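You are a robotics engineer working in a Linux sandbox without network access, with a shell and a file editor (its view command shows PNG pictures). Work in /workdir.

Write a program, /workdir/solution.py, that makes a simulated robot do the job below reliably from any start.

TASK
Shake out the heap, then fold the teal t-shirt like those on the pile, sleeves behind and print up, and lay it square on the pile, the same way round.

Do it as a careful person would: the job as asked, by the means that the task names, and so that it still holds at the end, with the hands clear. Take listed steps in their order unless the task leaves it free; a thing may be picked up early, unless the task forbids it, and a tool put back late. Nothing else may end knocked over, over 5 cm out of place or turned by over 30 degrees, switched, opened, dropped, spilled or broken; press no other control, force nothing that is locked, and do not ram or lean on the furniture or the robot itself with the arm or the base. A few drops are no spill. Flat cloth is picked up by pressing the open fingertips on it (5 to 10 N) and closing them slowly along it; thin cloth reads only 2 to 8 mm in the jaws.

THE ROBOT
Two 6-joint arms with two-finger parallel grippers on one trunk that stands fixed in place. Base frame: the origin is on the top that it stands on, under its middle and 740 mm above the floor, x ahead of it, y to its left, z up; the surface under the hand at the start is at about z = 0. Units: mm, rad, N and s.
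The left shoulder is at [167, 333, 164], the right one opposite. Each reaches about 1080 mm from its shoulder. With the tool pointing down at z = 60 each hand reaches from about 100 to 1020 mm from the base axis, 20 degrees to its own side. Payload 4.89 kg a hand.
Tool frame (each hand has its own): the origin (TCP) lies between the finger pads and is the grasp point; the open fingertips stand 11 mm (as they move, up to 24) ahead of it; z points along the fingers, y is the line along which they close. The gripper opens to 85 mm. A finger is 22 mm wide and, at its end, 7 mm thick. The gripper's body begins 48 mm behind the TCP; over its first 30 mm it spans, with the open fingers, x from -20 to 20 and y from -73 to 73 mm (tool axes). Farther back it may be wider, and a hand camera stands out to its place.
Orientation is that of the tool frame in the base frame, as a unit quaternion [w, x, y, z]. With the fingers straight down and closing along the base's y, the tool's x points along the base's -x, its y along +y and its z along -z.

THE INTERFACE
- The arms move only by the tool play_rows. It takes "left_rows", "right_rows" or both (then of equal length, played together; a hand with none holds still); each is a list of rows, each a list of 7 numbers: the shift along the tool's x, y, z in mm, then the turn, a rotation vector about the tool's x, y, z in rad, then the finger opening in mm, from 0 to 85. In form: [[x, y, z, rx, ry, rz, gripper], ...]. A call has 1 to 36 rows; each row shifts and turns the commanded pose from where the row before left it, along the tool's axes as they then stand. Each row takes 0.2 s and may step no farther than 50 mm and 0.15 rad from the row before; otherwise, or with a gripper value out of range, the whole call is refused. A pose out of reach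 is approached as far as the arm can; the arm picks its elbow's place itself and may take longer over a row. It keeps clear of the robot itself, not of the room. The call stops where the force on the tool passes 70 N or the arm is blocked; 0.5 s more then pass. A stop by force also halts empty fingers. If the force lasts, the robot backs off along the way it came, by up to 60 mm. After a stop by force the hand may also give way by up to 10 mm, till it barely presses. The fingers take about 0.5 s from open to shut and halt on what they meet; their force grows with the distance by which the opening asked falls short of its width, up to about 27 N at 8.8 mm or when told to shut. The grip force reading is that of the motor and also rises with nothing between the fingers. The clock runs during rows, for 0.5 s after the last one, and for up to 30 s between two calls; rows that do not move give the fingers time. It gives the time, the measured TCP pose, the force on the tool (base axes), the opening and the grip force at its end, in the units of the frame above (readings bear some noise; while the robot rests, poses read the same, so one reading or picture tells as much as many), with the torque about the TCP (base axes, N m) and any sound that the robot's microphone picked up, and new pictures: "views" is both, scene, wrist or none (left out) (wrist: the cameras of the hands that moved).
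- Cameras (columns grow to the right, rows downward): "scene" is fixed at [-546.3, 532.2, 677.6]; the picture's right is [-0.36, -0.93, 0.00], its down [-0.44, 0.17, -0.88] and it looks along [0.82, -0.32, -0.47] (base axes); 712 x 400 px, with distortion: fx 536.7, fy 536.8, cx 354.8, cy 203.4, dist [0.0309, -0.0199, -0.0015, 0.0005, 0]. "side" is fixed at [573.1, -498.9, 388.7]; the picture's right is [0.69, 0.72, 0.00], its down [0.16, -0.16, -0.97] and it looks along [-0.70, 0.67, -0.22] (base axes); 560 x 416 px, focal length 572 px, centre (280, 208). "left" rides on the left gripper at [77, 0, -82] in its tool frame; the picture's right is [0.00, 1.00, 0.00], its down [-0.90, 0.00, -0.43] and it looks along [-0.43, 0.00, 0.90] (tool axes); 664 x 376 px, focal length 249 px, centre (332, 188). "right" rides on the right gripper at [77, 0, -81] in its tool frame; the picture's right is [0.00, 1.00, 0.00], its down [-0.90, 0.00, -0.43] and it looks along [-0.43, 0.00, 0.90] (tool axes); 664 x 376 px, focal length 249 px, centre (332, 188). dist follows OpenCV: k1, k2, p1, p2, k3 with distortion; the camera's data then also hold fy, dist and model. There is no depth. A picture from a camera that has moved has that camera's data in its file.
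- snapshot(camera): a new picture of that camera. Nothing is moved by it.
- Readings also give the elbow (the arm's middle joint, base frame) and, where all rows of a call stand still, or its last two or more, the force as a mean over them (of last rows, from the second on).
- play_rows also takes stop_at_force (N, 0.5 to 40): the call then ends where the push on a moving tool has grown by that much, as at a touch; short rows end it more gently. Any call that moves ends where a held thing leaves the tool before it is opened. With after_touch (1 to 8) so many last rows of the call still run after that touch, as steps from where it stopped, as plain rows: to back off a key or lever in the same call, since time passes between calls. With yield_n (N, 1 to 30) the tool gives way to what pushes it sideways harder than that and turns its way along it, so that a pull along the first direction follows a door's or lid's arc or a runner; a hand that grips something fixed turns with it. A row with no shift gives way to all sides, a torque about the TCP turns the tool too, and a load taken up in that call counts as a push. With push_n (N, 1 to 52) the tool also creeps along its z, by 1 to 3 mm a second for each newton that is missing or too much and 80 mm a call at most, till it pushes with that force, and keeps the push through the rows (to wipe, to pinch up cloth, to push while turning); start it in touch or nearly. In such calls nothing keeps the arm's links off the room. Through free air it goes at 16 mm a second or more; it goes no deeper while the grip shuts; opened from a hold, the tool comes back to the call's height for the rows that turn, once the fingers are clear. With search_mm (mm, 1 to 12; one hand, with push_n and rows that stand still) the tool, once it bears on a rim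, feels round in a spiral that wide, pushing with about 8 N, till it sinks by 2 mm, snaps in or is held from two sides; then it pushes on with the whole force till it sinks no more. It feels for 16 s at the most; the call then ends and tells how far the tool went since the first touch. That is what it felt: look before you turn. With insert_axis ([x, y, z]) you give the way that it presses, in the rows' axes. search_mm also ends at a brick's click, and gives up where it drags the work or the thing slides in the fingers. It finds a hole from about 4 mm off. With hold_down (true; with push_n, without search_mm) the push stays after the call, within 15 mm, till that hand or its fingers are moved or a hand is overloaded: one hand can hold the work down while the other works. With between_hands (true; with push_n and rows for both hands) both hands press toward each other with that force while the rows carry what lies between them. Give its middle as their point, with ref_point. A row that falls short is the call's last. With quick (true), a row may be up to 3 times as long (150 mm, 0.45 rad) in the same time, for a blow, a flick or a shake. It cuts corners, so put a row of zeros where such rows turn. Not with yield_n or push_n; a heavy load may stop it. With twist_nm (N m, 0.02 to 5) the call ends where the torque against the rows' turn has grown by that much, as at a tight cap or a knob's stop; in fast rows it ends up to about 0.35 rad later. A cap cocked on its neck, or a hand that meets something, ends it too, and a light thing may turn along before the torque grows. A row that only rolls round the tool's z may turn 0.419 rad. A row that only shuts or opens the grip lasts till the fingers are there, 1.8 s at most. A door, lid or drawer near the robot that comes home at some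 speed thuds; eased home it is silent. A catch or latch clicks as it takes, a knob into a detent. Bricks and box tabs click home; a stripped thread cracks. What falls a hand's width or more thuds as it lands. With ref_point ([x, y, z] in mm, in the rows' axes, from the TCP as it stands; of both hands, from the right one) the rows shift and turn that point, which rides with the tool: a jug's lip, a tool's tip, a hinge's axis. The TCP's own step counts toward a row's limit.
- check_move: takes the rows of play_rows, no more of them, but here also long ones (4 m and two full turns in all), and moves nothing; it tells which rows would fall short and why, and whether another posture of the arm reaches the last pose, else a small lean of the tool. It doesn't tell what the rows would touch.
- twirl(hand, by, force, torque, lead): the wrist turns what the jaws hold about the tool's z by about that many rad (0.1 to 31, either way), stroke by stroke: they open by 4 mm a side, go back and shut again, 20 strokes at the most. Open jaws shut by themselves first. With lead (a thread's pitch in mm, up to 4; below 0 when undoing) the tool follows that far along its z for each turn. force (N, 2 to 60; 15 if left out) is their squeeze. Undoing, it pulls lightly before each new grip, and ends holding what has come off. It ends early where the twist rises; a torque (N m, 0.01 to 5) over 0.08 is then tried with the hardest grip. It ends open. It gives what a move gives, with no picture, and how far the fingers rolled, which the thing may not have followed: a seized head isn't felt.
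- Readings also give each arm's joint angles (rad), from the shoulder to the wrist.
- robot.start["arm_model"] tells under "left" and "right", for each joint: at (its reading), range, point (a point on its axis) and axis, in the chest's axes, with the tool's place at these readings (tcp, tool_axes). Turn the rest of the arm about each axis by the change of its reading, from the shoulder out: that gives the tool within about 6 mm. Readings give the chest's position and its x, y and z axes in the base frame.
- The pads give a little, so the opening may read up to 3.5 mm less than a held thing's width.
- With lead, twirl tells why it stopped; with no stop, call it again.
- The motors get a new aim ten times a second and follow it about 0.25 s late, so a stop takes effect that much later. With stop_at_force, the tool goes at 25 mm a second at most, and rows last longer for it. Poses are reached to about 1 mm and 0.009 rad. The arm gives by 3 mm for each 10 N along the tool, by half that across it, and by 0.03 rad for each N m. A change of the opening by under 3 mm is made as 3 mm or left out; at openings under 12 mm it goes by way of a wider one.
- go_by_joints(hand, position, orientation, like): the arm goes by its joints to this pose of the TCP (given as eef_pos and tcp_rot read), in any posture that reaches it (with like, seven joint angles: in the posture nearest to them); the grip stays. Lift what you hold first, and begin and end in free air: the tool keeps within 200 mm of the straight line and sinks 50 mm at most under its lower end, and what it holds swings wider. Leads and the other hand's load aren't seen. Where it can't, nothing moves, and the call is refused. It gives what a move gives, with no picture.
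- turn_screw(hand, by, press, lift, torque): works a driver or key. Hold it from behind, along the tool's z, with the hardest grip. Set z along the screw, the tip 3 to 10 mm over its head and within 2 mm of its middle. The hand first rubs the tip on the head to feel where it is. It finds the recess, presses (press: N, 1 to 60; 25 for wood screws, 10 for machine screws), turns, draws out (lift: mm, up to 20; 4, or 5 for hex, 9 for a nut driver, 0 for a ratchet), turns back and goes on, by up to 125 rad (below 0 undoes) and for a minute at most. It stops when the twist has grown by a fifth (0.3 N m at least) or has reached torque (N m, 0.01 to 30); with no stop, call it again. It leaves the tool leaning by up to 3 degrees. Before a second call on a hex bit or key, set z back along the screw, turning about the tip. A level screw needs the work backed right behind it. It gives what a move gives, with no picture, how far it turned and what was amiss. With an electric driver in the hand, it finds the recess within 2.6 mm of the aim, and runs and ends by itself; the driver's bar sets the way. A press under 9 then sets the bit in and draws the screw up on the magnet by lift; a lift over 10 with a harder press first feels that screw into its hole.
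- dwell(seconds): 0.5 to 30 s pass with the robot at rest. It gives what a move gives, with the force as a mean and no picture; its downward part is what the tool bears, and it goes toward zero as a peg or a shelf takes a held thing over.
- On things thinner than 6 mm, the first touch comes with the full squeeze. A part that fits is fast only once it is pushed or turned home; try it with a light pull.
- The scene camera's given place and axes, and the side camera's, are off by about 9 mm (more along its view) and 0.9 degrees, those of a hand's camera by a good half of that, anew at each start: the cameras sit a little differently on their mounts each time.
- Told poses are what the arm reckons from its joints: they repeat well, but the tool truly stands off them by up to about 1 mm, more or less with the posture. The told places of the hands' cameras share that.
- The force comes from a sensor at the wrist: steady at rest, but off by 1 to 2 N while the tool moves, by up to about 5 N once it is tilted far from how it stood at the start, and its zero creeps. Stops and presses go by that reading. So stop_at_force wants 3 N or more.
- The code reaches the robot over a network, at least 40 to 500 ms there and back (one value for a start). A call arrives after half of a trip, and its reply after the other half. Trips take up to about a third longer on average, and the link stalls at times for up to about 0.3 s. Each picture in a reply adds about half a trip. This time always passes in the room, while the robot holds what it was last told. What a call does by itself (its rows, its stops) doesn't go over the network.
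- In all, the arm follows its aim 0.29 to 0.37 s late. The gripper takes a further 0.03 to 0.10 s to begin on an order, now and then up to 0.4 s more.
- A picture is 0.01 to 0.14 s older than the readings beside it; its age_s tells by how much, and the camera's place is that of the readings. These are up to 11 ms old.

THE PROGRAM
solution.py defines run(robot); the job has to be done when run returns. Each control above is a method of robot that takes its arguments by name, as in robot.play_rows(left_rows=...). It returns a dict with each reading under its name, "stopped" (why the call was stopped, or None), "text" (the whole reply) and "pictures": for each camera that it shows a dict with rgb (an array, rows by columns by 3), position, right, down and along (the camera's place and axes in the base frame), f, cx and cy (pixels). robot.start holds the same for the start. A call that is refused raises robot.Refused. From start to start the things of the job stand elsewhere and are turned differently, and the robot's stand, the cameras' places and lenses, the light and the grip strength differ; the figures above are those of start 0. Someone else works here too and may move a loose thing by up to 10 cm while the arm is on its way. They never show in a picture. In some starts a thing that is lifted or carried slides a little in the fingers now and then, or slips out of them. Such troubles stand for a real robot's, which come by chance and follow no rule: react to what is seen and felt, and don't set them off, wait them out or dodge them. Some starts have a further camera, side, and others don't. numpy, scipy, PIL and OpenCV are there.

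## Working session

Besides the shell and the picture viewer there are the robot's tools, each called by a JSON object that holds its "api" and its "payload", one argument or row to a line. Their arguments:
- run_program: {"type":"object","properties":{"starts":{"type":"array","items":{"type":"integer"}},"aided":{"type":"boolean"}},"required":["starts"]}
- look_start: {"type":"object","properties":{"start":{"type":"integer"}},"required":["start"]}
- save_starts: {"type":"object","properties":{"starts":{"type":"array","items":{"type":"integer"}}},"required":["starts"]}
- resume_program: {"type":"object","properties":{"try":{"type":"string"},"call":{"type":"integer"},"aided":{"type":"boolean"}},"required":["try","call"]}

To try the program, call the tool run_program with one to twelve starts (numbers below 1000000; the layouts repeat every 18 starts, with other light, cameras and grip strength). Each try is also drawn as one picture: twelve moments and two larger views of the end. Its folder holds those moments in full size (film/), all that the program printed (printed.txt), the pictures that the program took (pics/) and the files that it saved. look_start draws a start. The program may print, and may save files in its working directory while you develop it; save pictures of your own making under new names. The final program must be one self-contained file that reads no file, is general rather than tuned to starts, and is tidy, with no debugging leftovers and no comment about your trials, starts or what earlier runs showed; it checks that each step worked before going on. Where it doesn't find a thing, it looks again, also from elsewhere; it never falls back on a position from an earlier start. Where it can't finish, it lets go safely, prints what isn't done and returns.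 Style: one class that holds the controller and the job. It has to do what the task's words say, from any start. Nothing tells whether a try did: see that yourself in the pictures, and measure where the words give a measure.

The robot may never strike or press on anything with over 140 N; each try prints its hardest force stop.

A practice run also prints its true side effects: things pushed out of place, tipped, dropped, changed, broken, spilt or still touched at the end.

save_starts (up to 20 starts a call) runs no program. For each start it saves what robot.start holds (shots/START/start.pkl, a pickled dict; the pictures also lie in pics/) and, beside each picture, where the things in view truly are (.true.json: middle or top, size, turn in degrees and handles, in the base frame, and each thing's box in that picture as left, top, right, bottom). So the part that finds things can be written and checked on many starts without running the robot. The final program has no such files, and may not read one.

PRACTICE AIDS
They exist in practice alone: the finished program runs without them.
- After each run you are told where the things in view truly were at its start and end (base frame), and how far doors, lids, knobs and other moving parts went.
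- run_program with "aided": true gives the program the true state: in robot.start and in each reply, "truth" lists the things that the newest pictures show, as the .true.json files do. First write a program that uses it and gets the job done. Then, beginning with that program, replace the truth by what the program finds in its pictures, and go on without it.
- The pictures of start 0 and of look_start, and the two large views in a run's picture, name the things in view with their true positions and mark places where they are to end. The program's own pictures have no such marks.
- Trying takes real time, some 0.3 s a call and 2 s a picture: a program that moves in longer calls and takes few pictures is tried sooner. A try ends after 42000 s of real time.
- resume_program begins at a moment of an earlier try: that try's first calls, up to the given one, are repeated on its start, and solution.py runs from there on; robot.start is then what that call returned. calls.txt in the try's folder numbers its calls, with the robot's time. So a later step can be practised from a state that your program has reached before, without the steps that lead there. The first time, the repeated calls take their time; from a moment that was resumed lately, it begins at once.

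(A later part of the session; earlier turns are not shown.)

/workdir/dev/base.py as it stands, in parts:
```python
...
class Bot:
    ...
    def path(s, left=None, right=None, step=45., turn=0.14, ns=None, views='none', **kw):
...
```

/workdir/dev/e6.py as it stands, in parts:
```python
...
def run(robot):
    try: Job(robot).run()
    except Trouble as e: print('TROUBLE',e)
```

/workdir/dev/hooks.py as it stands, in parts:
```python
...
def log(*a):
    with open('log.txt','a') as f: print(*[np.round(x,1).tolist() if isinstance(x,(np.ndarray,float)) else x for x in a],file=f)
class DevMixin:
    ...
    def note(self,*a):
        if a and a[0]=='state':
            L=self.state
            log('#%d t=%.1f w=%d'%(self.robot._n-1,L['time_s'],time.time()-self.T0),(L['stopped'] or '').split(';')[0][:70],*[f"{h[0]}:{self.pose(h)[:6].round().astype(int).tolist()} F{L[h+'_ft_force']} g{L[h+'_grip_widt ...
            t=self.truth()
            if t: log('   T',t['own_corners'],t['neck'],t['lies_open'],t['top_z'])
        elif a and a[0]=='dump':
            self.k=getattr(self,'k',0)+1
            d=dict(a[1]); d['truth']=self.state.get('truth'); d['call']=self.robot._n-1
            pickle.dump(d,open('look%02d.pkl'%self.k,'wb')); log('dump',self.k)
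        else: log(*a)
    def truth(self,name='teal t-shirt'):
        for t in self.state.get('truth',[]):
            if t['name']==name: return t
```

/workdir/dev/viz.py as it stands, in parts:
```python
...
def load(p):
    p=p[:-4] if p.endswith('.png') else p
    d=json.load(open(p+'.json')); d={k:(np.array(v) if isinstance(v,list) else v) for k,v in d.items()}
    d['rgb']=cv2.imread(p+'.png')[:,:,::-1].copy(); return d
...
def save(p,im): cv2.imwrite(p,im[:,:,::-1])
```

{"api": "run_program", "payload": {
  "starts": [0,1,2,3,4,5,6,7,8,9,10,11],
  "aided": true
}}

```text
start 0: the program crashed; ended at 2 s after 1 calls; force stops 0; side effects: none; picture: runs/008_start0/film.png
truly, at the start (base frame, mm): teal t-shirt middle [126.0, 90.0, 35.0], its own corners (two of the hem, then the upper outer ends) [[207.0, 85.0, 2.0], [131.0, 67.0, 1.0], [109.0, 188.0, 1.0], [187.0, 17.0, 3.0]], the middle of its top edge [35.0, 143.0, 2.0], 17% lying open; boxed spool middle [440.0, 900.0, 315.0], turned 0.0 degrees; boxed spool middle [355.0, 907.0, 315.0], turned 0.0 degrees; boxed spool middle [270.0, 904.0, 315.0], turned 0.0 degrees; boxed spool middle [610.0, 903.0, 315.0], turned 0.0 degrees; washing tub middle [311.0, 527.0, 30.0], turned 12.0 degrees; boxed spool middle [100.0, 896.0, 315.0], turned 0.0 degrees; folded teal t-shirt middle [381.0, -218.0, 52.0], turned -70.0 degrees; folded teal t-shirt middle [392.0, -216.0, 31.0], turned -69.0 degrees
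truly, at the end (base frame, mm): teal t-shirt middle [126.0, 90.0, 35.0], its own corners (two of the hem, then the upper outer ends) [[207.0, 85.0, 2.0], [131.0, 67.0, 1.0], [109.0, 188.0, 1.0], [187.0, 17.0, 3.0]], the middle of its top edge [35.0, 143.0, 2.0], 17% lying open
Traceback (most recent call last):
  File "solution.py", line 496, in run
    try: Job(robot).run()
         ~~~~~~~~~~~~~~^^
  File "solution.py", line 458, in run
    tub=self.truth('washing tub'); self.yc=(GRID_Y[pile].max()+tub['centre'][1]-125)/2; log('yc',self.yc)
                                                               ~~~^^^^^^^^^^
TypeError: 'NoneType' object is not subscriptable

start 1: the program crashed; ended at 1 s after 1 calls; force stops 0; side effects: none; picture: runs/008_start1/film.png
truly, at the start (base frame, mm): teal t-shirt middle [194.0, 160.0, 35.0], its own corners (two of the hem, then the upper outer ends) [[113.0, 165.0, 2.0], [189.0, 183.0, 1.0], [211.0, 62.0, 1.0], [133.0, 233.0, 3.0]], the middle of its top edge [285.0, 107.0, 2.0], 17% lying open; washing tub middle [329.0, 591.0, 30.0], turned -1.0 degrees; folded teal t-shirt middle [270.0, -270.0, 52.0], turned -92.0 degrees; folded teal t-shirt middle [279.0, -273.0, 31.0], turned -91.0 degrees
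truly, at the end (base frame, mm): teal t-shirt middle [194.0, 160.0, 35.0], its own corners (two of the hem, then the upper outer ends) [[113.0, 165.0, 2.0], [189.0, 183.0, 1.0], [211.0, 62.0, 1.0], [133.0, 233.0, 3.0]], the middle of its top edge [285.0, 107.0, 2.0], 17% lying open
Traceback (most recent call last):
  File "solution.py", line 496, in run
    try: Job(robot).run()
         ~~~~~~~~~~~~~~^^
  File "solution.py", line 458, in run
    tub=self.truth('washing tub'); self.yc=(GRID_Y[pile].max()+tub['centre'][1]-125)/2; log('yc',self.yc)
                                                               ~~~^^^^^^^^^^
TypeError: 'NoneType' object is not subscriptable

start 2: the program crashed; ended at 2 s after 1 calls; force stops 0; side effects: none; picture: runs/008_start2/film.png
truly, at the start (base frame, mm): teal t-shirt middle [194.0, 60.0, 35.0], its own corners (two of the hem, then the upper outer ends) [[113.0, 65.0, 2.0], [189.0, 83.0, 1.0], [211.0, -38.0, 1.0], [133.0, 133.0, 3.0]], the middle of its top edge [285.0, 7.0, 2.0], 17% lying open; boxed spool middle [660.0, 852.0, 315.0], turned 0.0 degrees; boxed spool middle [490.0, 850.0, 315.0], turned 0.0 degrees; boxed spool middle [405.0, 857.0, 315.0], turned 0.0 degrees; folded teal t-shirt middle [429.0, -318.0, 52.0], turned -101.0 degrees; folded teal t-shirt middle [438.0, -329.0, 31.0], turned -99.0 degrees; washing tub middle [394.0, 498.0, 30.0], turned -7.0 degrees; boxed spool middle [320.0, 853.0, 315.0], turned 0.0 degrees; folded teal t-shirt middle [433.0, -323.0, 10.0], turned -102.0 degrees
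truly, at the end (base frame, mm): teal t-shirt middle [194.0, 60.0, 35.0], its own corners (two of the hem, then the upper outer ends) [[113.0, 65.0, 2.0], [189.0, 83.0, 1.0], [211.0, -38.0, 1.0], [133.0, 133.0, 3.0]], the middle of its top edge [285.0, 7.0, 2.0], 17% lying open
Traceback (most recent call last):
  File "solution.py", line 496, in run
    try: Job(robot).run()
         ~~~~~~~~~~~~~~^^
  File "solution.py", line 458, in run
    tub=self.truth('washing tub'); self.yc=(GRID_Y[pile].max()+tub['centre'][1]-125)/2; log('yc',self.yc)
                                                               ~~~^^^^^^^^^^
TypeError: 'NoneType' object is not subscriptable

start 3: the program crashed; ended at 1 s after 1 calls; force stops 0; side effects: none; picture: runs/008_start3/film.png
truly, at the start (base frame, mm): teal t-shirt middle [144.0, 160.0, 35.0], its own corners (two of the hem, then the upper outer ends) [[63.0, 165.0, 2.0], [139.0, 183.0, 1.0], [161.0, 62.0, 1.0], [83.0, 233.0, 3.0]], the middle of its top edge [235.0, 107.0, 2.0], 17% lying open; washing tub middle [334.0, 581.0, 30.0], turned 0.0 degrees; boxed spool middle [440.0, 950.0, 315.0], turned 0.0 degrees; boxed spool middle [610.0, 953.0, 315.0], turned 0.0 degrees; folded teal t-shirt middle [323.0, -231.0, 52.0], turned -117.0 degrees
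truly, at the end (base frame, mm): teal t-shirt middle [144.0, 160.0, 35.0], its own corners (two of the hem, then the upper outer ends) [[63.0, 165.0, 2.0], [139.0, 183.0, 1.0], [161.0, 62.0, 1.0], [83.0, 233.0, 3.0]], the middle of its top edge [235.0, 107.0, 2.0], 17% lying open
Traceback (most recent call last):
  File "solution.py", line 496, in run
    try: Job(robot).run()
         ~~~~~~~~~~~~~~^^
  File "solution.py", line 458, in run
    tub=self.truth('washing tub'); self.yc=(GRID_Y[pile].max()+tub['centre'][1]-125)/2; log('yc',self.yc)
                                                               ~~~^^^^^^^^^^
TypeError: 'NoneType' object is not subscriptable

start 4: the program crashed; ended at 2 s after 1 calls; force stops 0; side effects: none; picture: runs/008_start4/film.png
truly, at the start (base frame, mm): teal t-shirt middle [176.0, 40.0, 35.0], its own corners (two of the hem, then the upper outer ends) [[257.0, 35.0, 2.0], [181.0, 17.0, 1.0], [159.0, 138.0, 1.0], [237.0, -33.0, 3.0]], the middle of its top edge [85.0, 93.0, 2.0], 17% lying open; folded teal t-shirt middle [344.0, -334.0, 52.0], turned -94.0 degrees; washing tub middle [364.0, 486.0, 30.0], turned -1.0 degrees; folded teal t-shirt middle [353.0, -339.0, 31.0], turned -93.0 degrees; folded teal t-shirt middle [347.0, -335.0, 10.0], turned -96.0 degrees
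truly, at the end (base frame, mm): teal t-shirt middle [176.0, 40.0, 35.0], its own corners (two of the hem, then the upper outer ends) [[257.0, 35.0, 2.0], [181.0, 17.0, 1.0], [159.0, 138.0, 1.0], [237.0, -33.0, 3.0]], the middle of its top edge [85.0, 93.0, 2.0], 17% lying open
Traceback (most recent call last):
  File "solution.py", line 496, in run
    try: Job(robot).run()
         ~~~~~~~~~~~~~~^^
  File "solution.py", line 458, in run
    tub=self.truth('washing tub'); self.yc=(GRID_Y[pile].max()+tub['centre'][1]-125)/2; log('yc',self.yc)
                                                               ~~~^^^^^^^^^^
TypeError: 'NoneType' object is not subscriptable

start 5: the program crashed; ended at 1 s after 1 calls; force stops 0; side effects: none; picture: runs/008_start5/film.png
truly, at the start (base frame, mm): teal t-shirt middle [176.0, 40.0, 35.0], its own corners (two of the hem, then the upper outer ends) [[257.0, 35.0, 2.0], [181.0, 17.0, 1.0], [159.0, 138.0, 1.0], [237.0, -33.0, 3.0]], the middle of its top edge [85.0, 93.0, 2.0], 17% lying open; washing tub middle [337.0, 472.0, 30.0], turned 9.0 degrees; folded teal t-shirt middle [372.0, -346.0, 52.0], turned -90.0 degrees; folded teal t-shirt middle [384.0, -346.0, 31.0], turned -89.0 degrees; folded teal t-shirt middle [375.0, -343.0, 10.0], turned -91.0 degrees
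truly, at the end (base frame, mm): teal t-shirt middle [176.0, 40.0, 35.0], its own corners (two of the hem, then the upper outer ends) [[257.0, 35.0, 2.0], [181.0, 17.0, 1.0], [159.0, 138.0, 1.0], [237.0, -33.0, 3.0]], the middle of its top edge [85.0, 93.0, 2.0], 17% lying open
Traceback (most recent call last):
  File "solution.py", line 496, in run
    try: Job(robot).run()
         ~~~~~~~~~~~~~~^^
  File "solution.py", line 458, in run
    tub=self.truth('washing tub'); self.yc=(GRID_Y[pile].max()+tub['centre'][1]-125)/2; log('yc',self.yc)
                                                               ~~~^^^^^^^^^^
TypeError: 'NoneType' object is not subscriptable

start 6: the program crashed; ended at 2 s after 1 calls; force stops 0; side effects: none; picture: runs/008_start6/film.png
truly, at the start (base frame, mm): teal t-shirt middle [176.0, 40.0, 35.0], its own corners (two of the hem, then the upper outer ends) [[257.0, 35.0, 2.0], [181.0, 17.0, 1.0], [159.0, 138.0, 1.0], [237.0, -33.0, 3.0]], the middle of its top edge [85.0, 93.0, 2.0], 17% lying open; washing tub middle [416.0, 493.0, 30.0], turned 9.0 degrees; boxed spool middle [490.0, 850.0, 315.0], turned 0.0 degrees; boxed spool middle [660.0, 852.0, 315.0], turned 0.0 degrees; folded teal t-shirt middle [315.0, -322.0, 52.0], turned -94.0 degrees
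truly, at the end (base frame, mm): teal t-shirt middle [176.0, 40.0, 35.0], its own corners (two of the hem, then the upper outer ends) [[257.0, 35.0, 2.0], [181.0, 17.0, 1.0], [159.0, 138.0, 1.0], [237.0, -33.0, 3.0]], the middle of its top edge [85.0, 93.0, 2.0], 17% lying open
Traceback (most recent call last):
  File "solution.py", line 496, in run
    try: Job(robot).run()
         ~~~~~~~~~~~~~~^^
  File "solution.py", line 458, in run
    tub=self.truth('washing tub'); self.yc=(GRID_Y[pile].max()+tub['centre'][1]-125)/2; log('yc',self.yc)
                                                               ~~~^^^^^^^^^^
TypeError: 'NoneType' object is not subscriptable

start 7: the program crashed; ended at 2 s after 1 calls; force stops 0; side effects: none; picture: runs/008_start7/film.png
truly, at the start (base frame, mm): teal t-shirt middle [176.0, 140.0, 35.0], its own corners (two of the hem, then the upper outer ends) [[257.0, 135.0, 2.0], [181.0, 117.0, 1.0], [160.0, 238.0, 1.0], [237.0, 67.0, 3.0]], the middle of its top edge [85.0, 193.0, 2.0], 17% lying open; washing tub middle [411.0, 600.0, 30.0], turned -5.0 degrees; boxed spool middle [490.0, 950.0, 315.0], turned 0.0 degrees; boxed spool middle [405.0, 957.0, 315.0], turned 0.0 degrees; boxed spool middle [320.0, 953.0, 315.0], turned 0.0 degrees
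truly, at the end (base frame, mm): teal t-shirt middle [176.0, 140.0, 35.0], its own corners (two of the hem, then the upper outer ends) [[257.0, 135.0, 2.0], [181.0, 117.0, 1.0], [160.0, 238.0, 1.0], [237.0, 67.0, 3.0]], the middle of its top edge [85.0, 193.0, 2.0], 17% lying open
Traceback (most recent call last):
  File "solution.py", line 496, in run
    try: Job(robot).run()
         ~~~~~~~~~~~~~~^^
  File "solution.py", line 458, in run
    tub=self.truth('washing tub'); self.yc=(GRID_Y[pile].max()+tub['centre'][1]-125)/2; log('yc',self.yc)
                                                               ~~~^^^^^^^^^^
TypeError: 'NoneType' object is not subscriptable

start 8: the program crashed; ended at 2 s after 1 calls; force stops 0; side effects: none; picture: runs/008_start8/film.png
truly, at the start (base frame, mm): teal t-shirt middle [194.0, 60.0, 35.0], its own corners (two of the hem, then the upper outer ends) [[113.0, 65.0, 2.0], [189.0, 83.0, 1.0], [211.0, -38.0, 1.0], [133.0, 133.0, 3.0]], the middle of its top edge [285.0, 7.0, 2.0], 17% lying open; washing tub middle [391.0, 487.0, 30.0], turned 1.0 degrees; boxed spool middle [490.0, 850.0, 315.0], turned 0.0 degrees; boxed spool middle [405.0, 857.0, 315.0], turned 0.0 degrees; boxed spool middle [320.0, 853.0, 315.0], turned 0.0 degrees; boxed spool middle [660.0, 852.0, 315.0], turned 0.0 degrees
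truly, at the end (base frame, mm): teal t-shirt middle [194.0, 60.0, 35.0], its own corners (two of the hem, then the upper outer ends) [[113.0, 65.0, 2.0], [189.0, 83.0, 1.0], [211.0, -38.0, 1.0], [133.0, 133.0, 3.0]], the middle of its top edge [285.0, 7.0, 2.0], 17% lying open
Traceback (most recent call last):
  File "solution.py", line 496, in run
    try: Job(robot).run()
         ~~~~~~~~~~~~~~^^
  File "solution.py", line 458, in run
    tub=self.truth('washing tub'); self.yc=(GRID_Y[pile].max()+tub['centre'][1]-125)/2; log('yc',self.yc)
                                                               ~~~^^^^^^^^^^
TypeError: 'NoneType' object is not subscriptable

start 9: the program crashed; ended at 2 s after 1 calls; force stops 0; side effects: none; picture: runs/008_start9/film.png
truly, at the start (base frame, mm): teal t-shirt middle [176.0, 40.0, 35.0], its own corners (two of the hem, then the upper outer ends) [[257.0, 35.0, 2.0], [181.0, 17.0, 1.0], [159.0, 138.0, 1.0], [237.0, -33.0, 3.0]], the middle of its top edge [85.0, 93.0, 2.0], 17% lying open; washing tub middle [397.0, 485.0, 30.0], turned -2.0 degrees; boxed spool middle [490.0, 850.0, 315.0], turned 0.0 degrees
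truly, at the end (base frame, mm): teal t-shirt middle [176.0, 40.0, 35.0], its own corners (two of the hem, then the upper outer ends) [[257.0, 35.0, 2.0], [181.0, 17.0, 1.0], [159.0, 138.0, 1.0], [237.0, -33.0, 3.0]], the middle of its top edge [85.0, 93.0, 2.0], 17% lying open
Traceback (most recent call last):
  File "solution.py", line 496, in run
    try: Job(robot).run()
         ~~~~~~~~~~~~~~^^
  File "solution.py", line 458, in run
    tub=self.truth('washing tub'); self.yc=(GRID_Y[pile].max()+tub['centre'][1]-125)/2; log('yc',self.yc)
                                                               ~~~^^^^^^^^^^
TypeError: 'NoneType' object is not subscriptable

start 10: the program crashed; ended at 2 s after 1 calls; force stops 0; side effects: none; picture: runs/008_start10/film.png
truly, at the start (base frame, mm): teal t-shirt middle [176.0, -10.0, 35.0], its own corners (two of the hem, then the upper outer ends) [[257.0, -15.0, 2.0], [181.0, -33.0, 1.0], [159.0, 88.0, 1.0], [237.0, -83.0, 3.0]], the middle of its top edge [85.0, 43.0, 2.0], 17% lying open; washing tub middle [417.0, 449.0, 30.0], turned 10.0 degrees; folded teal t-shirt middle [298.0, -344.0, 52.0], turned -114.0 degrees; folded teal t-shirt middle [305.0, -349.0, 31.0], turned -113.0 degrees; folded teal t-shirt middle [302.0, -339.0, 10.0], turned -115.0 degrees
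truly, at the end (base frame, mm): teal t-shirt middle [176.0, -10.0, 35.0], its own corners (two of the hem, then the upper outer ends) [[257.0, -15.0, 2.0], [181.0, -33.0, 1.0], [159.0, 88.0, 1.0], [237.0, -83.0, 3.0]], the middle of its top edge [85.0, 43.0, 2.0], 17% lying open
Traceback (most recent call last):
  File "solution.py", line 496, in run
    try: Job(robot).run()
         ~~~~~~~~~~~~~~^^
  File "solution.py", line 458, in run
    tub=self.truth('washing tub'); self.yc=(GRID_Y[pile].max()+tub['centre'][1]-125)/2; log('yc',self.yc)
                                                               ~~~^^^^^^^^^^
TypeError: 'NoneType' object is not subscriptable

start 11: the program crashed; ended at 2 s after 1 calls; force stops 0; side effects: none; picture: runs/008_start11/film.png
truly, at the start (base frame, mm): teal t-shirt middle [176.0, 140.0, 35.0], its own corners (two of the hem, then the upper outer ends) [[257.0, 135.0, 2.0], [181.0, 117.0, 1.0], [159.0, 238.0, 1.0], [237.0, 67.0, 3.0]], the middle of its top edge [85.0, 193.0, 2.0], 17% lying open; washing tub middle [409.0, 612.0, 30.0], turned 0.0 degrees; folded teal t-shirt middle [290.0, -273.0, 52.0], turned -90.0 degrees; folded teal t-shirt middle [302.0, -273.0, 31.0], turned -89.0 degrees
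truly, at the end (base frame, mm): teal t-shirt middle [176.0, 140.0, 35.0], its own corners (two of the hem, then the upper outer ends) [[257.0, 135.0, 2.0], [181.0, 117.0, 1.0], [159.0, 238.0, 1.0], [237.0, 67.0, 3.0]], the middle of its top edge [85.0, 193.0, 2.0], 17% lying open
Traceback (most recent call last):
  File "solution.py", line 496, in run
    try: Job(robot).run()
         ~~~~~~~~~~~~~~^^
  File "solution.py", line 458, in run
    tub=self.truth('washing tub'); self.yc=(GRID_Y[pile].max()+tub['centre'][1]-125)/2; log('yc',self.yc)
                                                               ~~~^^^^^^^^^^
TypeError: 'NoneType' object is not subscriptable
```

```bash
cd /workdir; cat runs/008_start1/log.txt; ls runs/008_start1 runs/008_start1/pics; grep -c "T \[" runs/006_start2/log.txt; head -20 runs/006_start2/log.txt | cut -c1-220; cat dev/fake.py
```

```text
#1 t=1.3 w=1  l:[380,281,490,0,-19,0] F[-0.1,0.6,0.5] g85.2 r:[380,-150,489,0,-19,0] F[0.5,1.0,0.3] g85.2
   T [[113.0, 165.0, 2.0], [189.0, 183.0, 1.0], [211.0, 62.0, 1.0], [133.0, 233.0, 3.0]] [285.0, 107.0, 2.0] 0.2 128.0
runs/008_start1:
calls.txt
film
film.png
log.txt
pics
printed.txt
solution.py

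runs/008_start1/pics:
000_left.json
000_left.png
000_right.json
000_right.png
000_scene.json
000_scene.png
000_side.json
000_side.png
001_left.json
001_left.png
001_right.json
001_right.png
7
#2 t=1.6 None l:[380.0, 280.2, 519.8] F[-0.5, 0.3, 0.0] g85.3 r:[380.0, -149.9, 519.6] F[-1.2, 0.7, -1.7] g85.3 []
#3 t=3.6 None l:[380.0, 280.0, 519.9] F[-0.2, 0.2, -0.2] g85.3 r:[224.6, 107.5, 71.8] F[-0.3, 0.3, 1.0] g54.7 []
#4 t=6.3 None l:[380.0, 280.0, 520.0] F[0.1, 0.2, -0.4] g85.3 r:[230.6, 111.4, 33.0] F[3.3, -3.1, 21.4] g9.7 []
   T [[111.0, 65.0, 2.0], [188.0, 80.0, 2.0], [215.0, -36.0, 1.0], [142.0, 137.0, 3.0]] [295.0, 29.0, 2.0] 0.17 96.0
#5 t=9.3 None l:[430.0, 529.3, 329.8] F[-0.4, 0.3, -0.2] g85.3 r:[427.0, 260.5, 543.0] F[-0.3, 0.5, 1.6] g7.6 ['right hand out of reach, approached as far as the arm can: row 10 (row 10: joint 3 at its end (1 is at the s
#6 t=13.1 None l:[430.0, 529.4, 329.7] F[-0.1, -0.1, 0.1] g85.3 r:[427.5, 260.3, 542.5] F[0.0, 0.5, 0.6] g7.6 []
#7 t=16.7 None l:[499.3, 300.1, 400.8] F[-0.2, 0.4, -0.5] g85.3 r:[470.9, -129.4, 169.6] F[0.0, 0.1, 0.1] g7.6 []
   T [[448.0, -193.0, 2.0], [420.0, -161.0, 61.0], [508.0, -155.0, 1.0], [458.0, -83.0, 45.0]] [513.0, -142.0, 27.0] 0.1 208.0
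tail [452.63636364 -94.54545455] [0.25171913 0.96780033] 395.0802767276764
#8 t=18.8 None l:[461.7, -31.3, 138.8] F[5.9, 19.9, 7.1] g60.1 r:[468.9, -134.2, 165.3] F[-6.2, -18.8, -7.5] g7.6 ['left hand out of reach, approached as far as the arm can: row 5 (row 5: the arm would meet the other arm
#9 t=20.4 None l:[461.3, -31.3, 138.7] F[6.1, 19.3, 6.5] g55.1 r:[469.1, -133.3, 166.2] F[-5.5, -18.0, -6.2] g7.6 ['left hand out of reach, approached as far as the arm can: row 1 (row 1: the arm would meet the other arm
   T [[448.0, -193.0, 2.0], [420.0, -165.0, 57.0], [508.0, -155.0, 1.0], [457.0, -83.0, 41.0]] [512.0, -141.0, 23.0] 0.1 204.0
#10 t=22.1 None l:[459.0, -29.5, 113.1] F[3.5, 16.8, -7.1] g0.0 r:[471.1, -133.8, 132.9] F[-3.9, -16.4, 8.4] g69.8 []
#11 t=24.4 None l:[438.6, -59.9, 582.3] F[0.2, 0.5, 0.1] g0.0 r:[432.5, -316.4, 336.1] F[-0.6, 0.4, 0.9] g85.3 []
#12 t=26.0 None l:[438.7, -60.1, 582.1] F[0.6, 0.5, -0.7] g0.0 r:[432.6, -316.3, 336.2] F[-0.2, 0.6, 0.9] g85.3 []
#13 t=29.6 None l:[471.2, 389.3, 168.9] F[0.4, 0.0, -0.3] g0.0 r:[499.8, -99.6, 399.8] F[-0.3, 0.6, -0.8] g85.3 []
   T [[448.0, -192.0, 2.0], [413.0, -175.0, 23.0], [510.0, -155.0, 1.0], [452.0, -89.0, 7.0]] [515.0, -138.0, 5.0] 0.16 119.0
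tail [ 529. -208.] [ 0.58911533 -0.80804897] 551.5770366191864
#14 t=31.9 None l:[471.1, 388.5, 169.0] F[0.4, -0.4, -0.3] g0.0 r:[517.1, -192.6, 70.3] F[0.7, 0.0, 1.4] g55.1 []
#15 t=34.6 None l:[471.1, 388.6, 169.0] F[0.6, -0.5, -0.1] g0.0 r:[519.2, -194.1, 29.2] F[-1.5, -1.8, 12.0] g29.2 []
"""Kinematic stand-in for the robot: no cloth; replays given pictures."""
import numpy as np, pickle, sys
from scipy.spatial.transform import Rotation as Rot
sys.path.insert(0,'/workdir/dev')
import kin
class Fake:
    class Refused(Exception): pass
    def __init__(s,start=0,looks=None):
        s.start=pickle.load(open(f'/workdir/shots/{start}/start.pkl','rb')); s.st=dict(s.start); s._n=1; s.looks=looks or []; s.t=0
        s.q={h:np.array(s.start[h+'_joint angles'])[kin.IDX] for h in ('left','right')}
    def play_rows(s,left_rows=None,right_rows=None,views='none',quick=False,**kw):
        s._n+=1; st=dict(s.st); st['stopped']=None; st['text']=''
        for h,rows in (('left',left_rows),('right',right_rows)):
            if rows is None: continue
            assert len(rows)<=36
            w,x,y,z=st[h+'_tcp_rot']; R=Rot.from_quat([x,y,z,w]).as_matrix(); p=np.array(st[h+'_eef_pos'],float)
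            for k,r in enumerate(rows):
                assert np.linalg.norm(r[:3])<=(150 if quick else 50) and np.linalg.norm(r[3:6])<=(.45 if quick else .15),(r,quick)
                assert not(quick and 'push_n' in kw)
                p=p+R@r[:3]; R=R@Rot.from_rotvec(r[3:6]).as_matrix()
                s.q[h],e=kin.ik(h,p,R,s.q[h])
                if e>3: print('   IK FAIL',h,p.round(),e)
                if 'stop_at_force' in kw and abs(r[2])<1 and k>=3: break
            x,y,z,w=Rot.from_matrix(R).as_quat(); st[h+'_tcp_rot']=[w,x,y,z]; st[h+'_eef_pos']=p.tolist(); st[h+'_grip_width']=max(rows[-1][6],4.)
            st[h+'_joint angles']=np.insert(s.q[h],2,0).tolist(); n=len(rows)
        s.t+=n*.2+.8; st['time_s']=s.t
        if views!='none' and s.looks:
            L=s.looks.pop(0) if len(s.looks)>1 else s.looks[0]; st['pictures']=L['pictures']; st['truth']=L['truth']
        s.st=st; return st
```

```bash
cd /workdir; python3 - <<'E'
s=open('dev/e6.py').read()
s=s.replace("tub=self.truth('washing tub');","tub=[t for t in self.robot.start['truth'] if t['name']=='washing tub'][0];")
s=s.replace("    except Trouble as e: print('TROUBLE',e)","    except Trouble as e: print('TROUBLE',e)\n    except Exception:\n        import traceback; log(traceback.format_exc()); print('CRASH')")
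open('dev/e6.py','w').write(s)
E
cat dev/core.py dev/hooks.py dev/e6.py > solution.py; python3 - <<'E'
import pickle
d=pickle.load(open('/workdir/shots/1/start.pkl','rb')); print(d.keys()); print('truth' in d)
E
```

```text
dict_keys(['stopped', 'text', 'time_s', 'left_eef_pos', 'left_tcp_rot', 'left_ft_force', 'left_torque', 'left_grip_width', 'left_grasp_force', 'left_joint angles', 'left_elbow', 'right_eef_pos', 'right_tcp_rot', 'right_ft_force', 'right_torque', 'right_grip_width', 'right_grasp_force', 'right_joint angles', 'right_elbow', 'chest position', 'chest axes', 'pictures', 'arm_model'])
False
```

{"api": "run_program", "payload": {
  "starts": [0,1,2,3,4,5,6,7,8,9,10,11],
  "aided": true
}}

```text
start 0: the program ran to its end; ended at 109 s after 48 calls; force stops 0; side effects: none; picture: runs/009_start0/film.png
truly, at the start (base frame, mm): teal t-shirt middle [126.0, 90.0, 35.0], its own corners (two of the hem, then the upper outer ends) [[207.0, 85.0, 2.0], [131.0, 67.0, 1.0], [109.0, 188.0, 1.0], [187.0, 17.0, 3.0]], the middle of its top edge [35.0, 143.0, 2.0], 17% lying open; boxed spool middle [440.0, 900.0, 315.0], turned 0.0 degrees; boxed spool middle [355.0, 907.0, 315.0], turned 0.0 degrees; boxed spool middle [270.0, 904.0, 315.0], turned 0.0 degrees; boxed spool middle [610.0, 903.0, 315.0], turned 0.0 degrees; washing tub middle [311.0, 527.0, 30.0], turned 12.0 degrees; boxed spool middle [100.0, 896.0, 315.0], turned 0.0 degrees; folded teal t-shirt middle [381.0, -218.0, 52.0], turned -70.0 degrees; folded teal t-shirt middle [392.0, -216.0, 31.0], turned -69.0 degrees
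truly, at the end (base frame, mm): teal t-shirt middle [584.0, 183.0, 6.0], its own corners (two of the hem, then the upper outer ends) [[359.0, 8.0, 2.0], [371.0, 351.0, 11.0], [679.0, 441.0, 1.0], [666.0, -78.0, 7.0]], the middle of its top edge [585.0, 184.0, 6.0], 70% lying open
0 308 0.56 101 | 1 479 0.51 92 | 2 225 0.54 97 | 3 542 0.57 103 | 4 531 0.7 124 | 1761.7345700263977

start 1: the program ran to its end; ended at 61 s after 29 calls; force stops 0; side effects: none; picture: runs/009_start1/film.png
truly, at the start (base frame, mm): teal t-shirt middle [194.0, 160.0, 35.0], its own corners (two of the hem, then the upper outer ends) [[113.0, 165.0, 2.0], [189.0, 183.0, 1.0], [211.0, 62.0, 1.0], [133.0, 233.0, 3.0]], the middle of its top edge [285.0, 107.0, 2.0], 17% lying open; washing tub middle [329.0, 591.0, 30.0], turned -1.0 degrees; folded teal t-shirt middle [270.0, -270.0, 52.0], turned -92.0 degrees; folded teal t-shirt middle [279.0, -273.0, 31.0], turned -91.0 degrees
truly, at the end (base frame, mm): teal t-shirt middle [511.0, 154.0, 5.0], its own corners (two of the hem, then the upper outer ends) [[675.0, -51.0, 25.0], [434.0, -121.0, 11.0], [248.0, 187.0, 1.0], [685.0, 353.0, 23.0]], the middle of its top edge [444.0, 359.0, 2.0], 87% lying open
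0 473 0.36 66 | 1 409 0.87 161 | stuck

start 2: the program ran to its end; ended at 103 s after 48 calls; force stops 0; side effects: none; picture: runs/009_start2/film.png
truly, at the start (base frame, mm): teal t-shirt middle [194.0, 60.0, 35.0], its own corners (two of the hem, then the upper outer ends) [[113.0, 65.0, 2.0], [189.0, 83.0, 1.0], [211.0, -38.0, 1.0], [133.0, 133.0, 3.0]], the middle of its top edge [285.0, 7.0, 2.0], 17% lying open; boxed spool middle [660.0, 852.0, 315.0], turned 0.0 degrees; boxed spool middle [490.0, 850.0, 315.0], turned 0.0 degrees; boxed spool middle [405.0, 857.0, 315.0], turned 0.0 degrees; folded teal t-shirt middle [429.0, -318.0, 52.0], turned -101.0 degrees; folded teal t-shirt middle [438.0, -329.0, 31.0], turned -99.0 degrees; washing tub middle [394.0, 498.0, 30.0], turned -7.0 degrees; boxed spool middle [320.0, 853.0, 315.0], turned 0.0 degrees; folded teal t-shirt middle [433.0, -323.0, 10.0], turned -102.0 degrees
truly, at the end (base frame, mm): teal t-shirt middle [387.0, 241.0, 14.0], its own corners (two of the hem, then the upper outer ends) [[488.0, 274.0, 1.0], [671.0, 260.0, 5.0], [291.0, 266.0, 33.0], [349.0, 160.0, 4.0]], the middle of its top edge [287.0, 303.0, 5.0], 35% lying open
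0 533 0.6 108 | 1 398 0.92 168 | 2 338 0.9 165 | 3 352 0.35 64 | 1277.843183040619

start 3: the program ran to its end; ended at 110 s after 49 calls; force stops 0; side effects: none; picture: runs/009_start3/film.png
truly, at the start (base frame, mm): teal t-shirt middle [144.0, 160.0, 35.0], its own corners (two of the hem, then the upper outer ends) [[63.0, 165.0, 2.0], [139.0, 183.0, 1.0], [161.0, 62.0, 1.0], [83.0, 233.0, 3.0]], the middle of its top edge [235.0, 107.0, 2.0], 17% lying open; washing tub middle [334.0, 581.0, 30.0], turned 0.0 degrees; boxed spool middle [440.0, 950.0, 315.0], turned 0.0 degrees; boxed spool middle [610.0, 953.0, 315.0], turned 0.0 degrees; folded teal t-shirt middle [323.0, -231.0, 52.0], turned -117.0 degrees
truly, at the end (base frame, mm): teal t-shirt middle [462.0, 169.0, 7.0], its own corners (two of the hem, then the upper outer ends) [[658.0, 339.0, 18.0], [656.0, 42.0, 24.0], [367.0, -43.0, 11.0], [297.0, 325.0, 14.0]], the middle of its top edge [247.0, 132.0, 11.0], 77% lying open
0 239 0.28 49 | 1 256 0.36 64 | 2 393 0.48 89 | 3 413 0.49 86 | 4 339 0.77 143 | 1684.483588218689

start 4: the program ran to its end; ended at 83 s after 36 calls; force stops 0; side effects: none; picture: runs/009_start4/film.png
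truly, at the start (base frame, mm): teal t-shirt middle [176.0, 40.0, 35.0], its own corners (two of the hem, then the upper outer ends) [[257.0, 35.0, 2.0], [181.0, 17.0, 1.0], [159.0, 138.0, 1.0], [237.0, -33.0, 3.0]], the middle of its top edge [85.0, 93.0, 2.0], 17% lying open; folded teal t-shirt middle [344.0, -334.0, 52.0], turned -94.0 degrees; washing tub middle [364.0, 486.0, 30.0], turned -1.0 degrees; folded teal t-shirt middle [353.0, -339.0, 31.0], turned -93.0 degrees; folded teal t-shirt middle [347.0, -335.0, 10.0], turned -96.0 degrees
truly, at the end (base frame, mm): teal t-shirt middle [458.0, 52.0, 5.0], its own corners (two of the hem, then the upper outer ends) [[691.0, 228.0, 30.0], [681.0, -70.0, 33.0], [321.0, -93.0, 12.0], [349.0, 218.0, 1.0]], the middle of its top edge [238.0, 34.0, 5.0], 85% lying open
0 465 0.63 114 | 1 322 0.82 152 | 2 307 0.85 157 | 1197.4193823337555

start 5: the program ran to its end; ended at 85 s after 37 calls; force stops 0; side effects: none; picture: runs/009_start5/film.png
truly, at the start (base frame, mm): teal t-shirt middle [176.0, 40.0, 35.0], its own corners (two of the hem, then the upper outer ends) [[257.0, 35.0, 2.0], [181.0, 17.0, 1.0], [159.0, 138.0, 1.0], [237.0, -33.0, 3.0]], the middle of its top edge [85.0, 93.0, 2.0], 17% lying open; washing tub middle [337.0, 472.0, 30.0], turned 9.0 degrees; folded teal t-shirt middle [372.0, -346.0, 52.0], turned -90.0 degrees; folded teal t-shirt middle [384.0, -346.0, 31.0], turned -89.0 degrees; folded teal t-shirt middle [375.0, -343.0, 10.0], turned -91.0 degrees
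truly, at the end (base frame, mm): teal t-shirt middle [445.0, 56.0, 5.0], its own corners (two of the hem, then the upper outer ends) [[700.0, 215.0, 3.0], [692.0, -100.0, 12.0], [288.0, -89.0, 14.0], [371.0, 194.0, 1.0]], the middle of its top edge [221.0, 63.0, 2.0], 88% lying open
0 457 0.63 112 | 1 327 0.88 158 | 2 314 0.88 159 | 1203.039032459259

start 6: the program ran to its end; ended at 93 s after 40 calls; force stops 0; side effects: none; picture: runs/009_start6/film.png
truly, at the start (base frame, mm): teal t-shirt middle [176.0, 40.0, 35.0], its own corners (two of the hem, then the upper outer ends) [[257.0, 35.0, 2.0], [181.0, 17.0, 1.0], [159.0, 138.0, 1.0], [237.0, -33.0, 3.0]], the middle of its top edge [85.0, 93.0, 2.0], 17% lying open; washing tub middle [416.0, 493.0, 30.0], turned 9.0 degrees; boxed spool middle [490.0, 850.0, 315.0], turned 0.0 degrees; boxed spool middle [660.0, 852.0, 315.0], turned 0.0 degrees; folded teal t-shirt middle [315.0, -322.0, 52.0], turned -94.0 degrees
truly, at the end (base frame, mm): teal t-shirt middle [592.0, 64.0, 8.0], its own corners (two of the hem, then the upper outer ends) [[651.0, -185.0, 6.0], [512.0, 5.0, 7.0], [668.0, 269.0, 37.0], [374.0, -29.0, 3.0]], the middle of its top edge [497.0, 222.0, 2.0], 59% lying open
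0 282 0.55 103 | 1 467 0.5 91 | 2 219 0.52 95 | 3 528 0.59 104 | stuck

start 7: the program ran to its end; ended at 88 s after 38 calls; force stops 0; side effects: none; picture: runs/009_start7/film.png
truly, at the start (base frame, mm): teal t-shirt middle [176.0, 140.0, 35.0], its own corners (two of the hem, then the upper outer ends) [[257.0, 135.0, 2.0], [181.0, 117.0, 1.0], [160.0, 238.0, 1.0], [237.0, 67.0, 3.0]], the middle of its top edge [85.0, 193.0, 2.0], 17% lying open; washing tub middle [411.0, 600.0, 30.0], turned -5.0 degrees; boxed spool middle [490.0, 950.0, 315.0], turned 0.0 degrees; boxed spool middle [405.0, 957.0, 315.0], turned 0.0 degrees; boxed spool middle [320.0, 953.0, 315.0], turned 0.0 degrees
truly, at the end (base frame, mm): teal t-shirt middle [455.0, 158.0, 5.0], its own corners (two of the hem, then the upper outer ends) [[674.0, 317.0, 19.0], [681.0, 19.0, 20.0], [368.0, 24.0, 8.0], [324.0, 396.0, 9.0]], the middle of its top edge [237.0, 134.0, 2.0], 92% lying open
0 482 0.63 116 | 1 330 0.86 158 | 2 329 0.92 169 | 1144.604016304016

start 8: the program ran to its end; ended at 155 s after 56 calls; force stops 0; side effects: none; picture: runs/009_start8/film.png
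truly, at the start (base frame, mm): teal t-shirt middle [194.0, 60.0, 35.0], its own corners (two of the hem, then the upper outer ends) [[113.0, 65.0, 2.0], [189.0, 83.0, 1.0], [211.0, -38.0, 1.0], [133.0, 133.0, 3.0]], the middle of its top edge [285.0, 7.0, 2.0], 17% lying open; washing tub middle [391.0, 487.0, 30.0], turned 1.0 degrees; boxed spool middle [490.0, 850.0, 315.0], turned 0.0 degrees; boxed spool middle [405.0, 857.0, 315.0], turned 0.0 degrees; boxed spool middle [320.0, 853.0, 315.0], turned 0.0 degrees; boxed spool middle [660.0, 852.0, 315.0], turned 0.0 degrees
truly, at the end (base frame, mm): teal t-shirt middle [524.0, 90.0, 7.0], its own corners (two of the hem, then the upper outer ends) [[251.0, 210.0, 2.0], [325.0, -115.0, 9.0], [646.0, -107.0, 7.0], [570.0, 240.0, 1.0]], the middle of its top edge [677.0, 169.0, 42.0], 72% lying open
0 472 0.41 72 | 1 409 0.83 151 | 2 226 0.51 92 | 3 237 0.62 113 | 4 342 0.72 133 | 1881.531120300293

start 9: the program ran to its end; ended at 69 s after 30 calls; force stops 0; side effects: none; picture: runs/009_start9/film.png
truly, at the start (base frame, mm): teal t-shirt middle [176.0, 40.0, 35.0], its own corners (two of the hem, then the upper outer ends) [[257.0, 35.0, 2.0], [181.0, 17.0, 1.0], [159.0, 138.0, 1.0], [237.0, -33.0, 3.0]], the middle of its top edge [85.0, 93.0, 2.0], 17% lying open; washing tub middle [397.0, 485.0, 30.0], turned -2.0 degrees; boxed spool middle [490.0, 850.0, 315.0], turned 0.0 degrees
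truly, at the end (base frame, mm): teal t-shirt middle [458.0, 53.0, 6.0], its own corners (two of the hem, then the upper outer ends) [[708.0, -72.0, 30.0], [691.0, 226.0, 17.0], [335.0, 188.0, 1.0], [384.0, -89.0, 1.0]], the middle of its top edge [246.0, 32.0, 2.0], 82% lying open
0 287 0.62 113 | 1 465 0.67 120 | 2 316 0.82 147 | stuck

start 10: the program ran to its end; ended at 88 s after 38 calls; force stops 0; side effects: none; picture: runs/009_start10/film.png
truly, at the start (base frame, mm): teal t-shirt middle [176.0, -10.0, 35.0], its own corners (two of the hem, then the upper outer ends) [[257.0, -15.0, 2.0], [181.0, -33.0, 1.0], [159.0, 88.0, 1.0], [237.0, -83.0, 3.0]], the middle of its top edge [85.0, 43.0, 2.0], 17% lying open; washing tub middle [417.0, 449.0, 30.0], turned 10.0 degrees; folded teal t-shirt middle [298.0, -344.0, 52.0], turned -114.0 degrees; folded teal t-shirt middle [305.0, -349.0, 31.0], turned -113.0 degrees; folded teal t-shirt middle [302.0, -339.0, 10.0], turned -115.0 degrees
truly, at the end (base frame, mm): teal t-shirt middle [451.0, 39.0, 5.0], its own corners (two of the hem, then the upper outer ends) [[707.0, -124.0, 11.0], [688.0, 228.0, 3.0], [314.0, 276.0, 1.0], [398.0, -109.0, 6.0]], the middle of its top edge [234.0, 20.0, 2.0], 90% lying open
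0 390 0.71 132 | 1 342 0.82 151 | 2 335 0.9 166 | 1216.5232729911804

start 11: the program ran to its end; ended at 90 s after 37 calls; force stops 0; side effects: none; picture: runs/009_start11/film.png
truly, at the start (base frame, mm): teal t-shirt middle [176.0, 140.0, 35.0], its own corners (two of the hem, then the upper outer ends) [[257.0, 135.0, 2.0], [181.0, 117.0, 1.0], [159.0, 238.0, 1.0], [237.0, 67.0, 3.0]], the middle of its top edge [85.0, 193.0, 2.0], 17% lying open; washing tub middle [409.0, 612.0, 30.0], turned 0.0 degrees; folded teal t-shirt middle [290.0, -273.0, 52.0], turned -90.0 degrees; folded teal t-shirt middle [302.0, -273.0, 31.0], turned -89.0 degrees
truly, at the end (base frame, mm): teal t-shirt middle [448.0, 159.0, 4.0], its own corners (two of the hem, then the upper outer ends) [[694.0, 341.0, 8.0], [696.0, 5.0, 13.0], [329.0, -6.0, 1.0], [355.0, 396.0, 4.0]], the middle of its top edge [228.0, 155.0, 2.0], 92% lying open
0 484 0.69 127 | 1 334 0.85 157 | 2 315 0.92 169 | 1220.7381601333618
```

```bash
cd /workdir; cat > dev/looks.py <<'E'
"""usage: looks.py out cols res rundir[:k,k] ...   montage of merged plan views of the dumped looks"""
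import sys, glob, pickle, numpy as np, cv2, os
sys.path.insert(0,'/workdir/dev')
import viz
def merged(pics,res,xr=(100,790),yr=(-330,520),z=2):
    xs=np.arange(xr[1],xr[0],-res); ys=np.arange(yr[1],yr[0],-res)
    X,Y=np.meshgrid(xs,ys,indexing='ij'); P=np.stack([X,Y,np.full_like(X,z)],-1)
    best=np.full(X.shape,1e9); out=np.zeros(X.shape+(3,),np.float32)
    for c in pics:
        d=P-c['position']; dep=np.maximum(d@c['along'],1); u=d@c['right']/dep; v=d@c['down']/dep
        col=c['cx']+c['f']*u-.5; row=c['cy']+c['f']*v-.5
        H,W=c['rgb'].shape[:2]
        valid=(col>0)&(col<W-1)&(row>0)&(row<H-1)&((v<0.13)|((np.abs(u)<0.27)&(v<0.62))|(v<0.13+0.62*(np.abs(u)-0.62)))
        im=cv2.remap(c['rgb'].astype('f4'),col.astype('f4'),row.astype('f4'),cv2.INTER_CUBIC)
        s=im[valid&(X>150)&(X<720)][::5]; g=s[np.ptp(s,axis=1)<0.3*s.max(1)]; im=im/np.median(g if len(g)>100 else s,axis=0)*170
        cost=np.where(valid,np.linalg.norm(d,axis=-1),1e8); m=cost<best; out[m]=im[m]; best=np.minimum(best,cost)
    out[best>=1e8]*=0.3
    return (255*(out.clip(0,255)/255)**0.7).astype(np.uint8),(lambda p:(int((yr[1]-p[1])/res),int((xr[1]-p[0])/res)))
def tile(f,res,**k):
    d=pickle.load(open(f,'rb')); im,px=merged(d['pics'],res,**k); im=im.copy()
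    for t in d.get('truth') or []:
        if t['name']=='teal t-shirt':
            for i,c in enumerate(t['own_corners']): cv2.circle(im,px(c),3,(255,0,0) if i<2 else (0,0,255),1)
            cv2.circle(im,px(t['neck']),3,(255,0,255),1)
    for p in d.get('marks',[]): cv2.drawMarker(im,px(p),(255,255,0),cv2.MARKER_CROSS,7)
    for l in d.get('lines',[]): cv2.polylines(im,[np.array([px(p) for p in l])],True,(255,255,0),1)
    cv2.putText(im,f.split('/')[-2][4:].replace('start','s')+':'+f[-6:-4]+' #%d'%d['call']+' '+d.get('label',''),(2,12),0,0.42,(0,0,0),1)
    return im
def montage(ims,cols,out):
    H=max(i.shape[0] for i in ims);W=max(i.shape[1] for i in ims); rows=-(-len(ims)//cols); M=np.zeros((rows*(H+2),cols*(W+2),3),np.uint8)
    for k,i in enumerate(ims): M[k//cols*(H+2):k//cols*(H+2)+i.shape[0],k%cols*(W+2):k%cols*(W+2)+i.shape[1]]=i
    viz.save(out,M)
if __name__=='__main__':
    out,cols,res=sys.argv[1],int(sys.argv[2]),float(sys.argv[3]); ims=[]
    kw={}
    if os.environ.get('XR'): kw['xr']=eval(os.environ['XR'])
    if os.environ.get('YR'): kw['yr']=eval(os.environ['YR'])
    for a in sys.argv[4:]:
        r,_,ks=a.partition(':'); fs=sorted(glob.glob(r+'/look*.pkl'))
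        if ks: fs=[fs[int(k)-1] if int(k)>0 else fs[int(k)] for k in ks.split(',') if abs(int(k))<=len(fs)]
        ims+=[tile(f,res,**kw) for f in fs]
        if os.environ.get('PAD'): ims+=[np.zeros((2,2,3),np.uint8)]*(-len(fs)%cols)
    montage(ims,cols,out)
E
PAD=1 python3 dev/looks.py tmp/a.png 6 2.8 runs/009_start{0,1,2,3,4,5}; PAD=1 python3 dev/looks.py tmp/b.png 6 2.8 runs/009_start{6,7,8,9,10,11}
```

```text
(no output)
```

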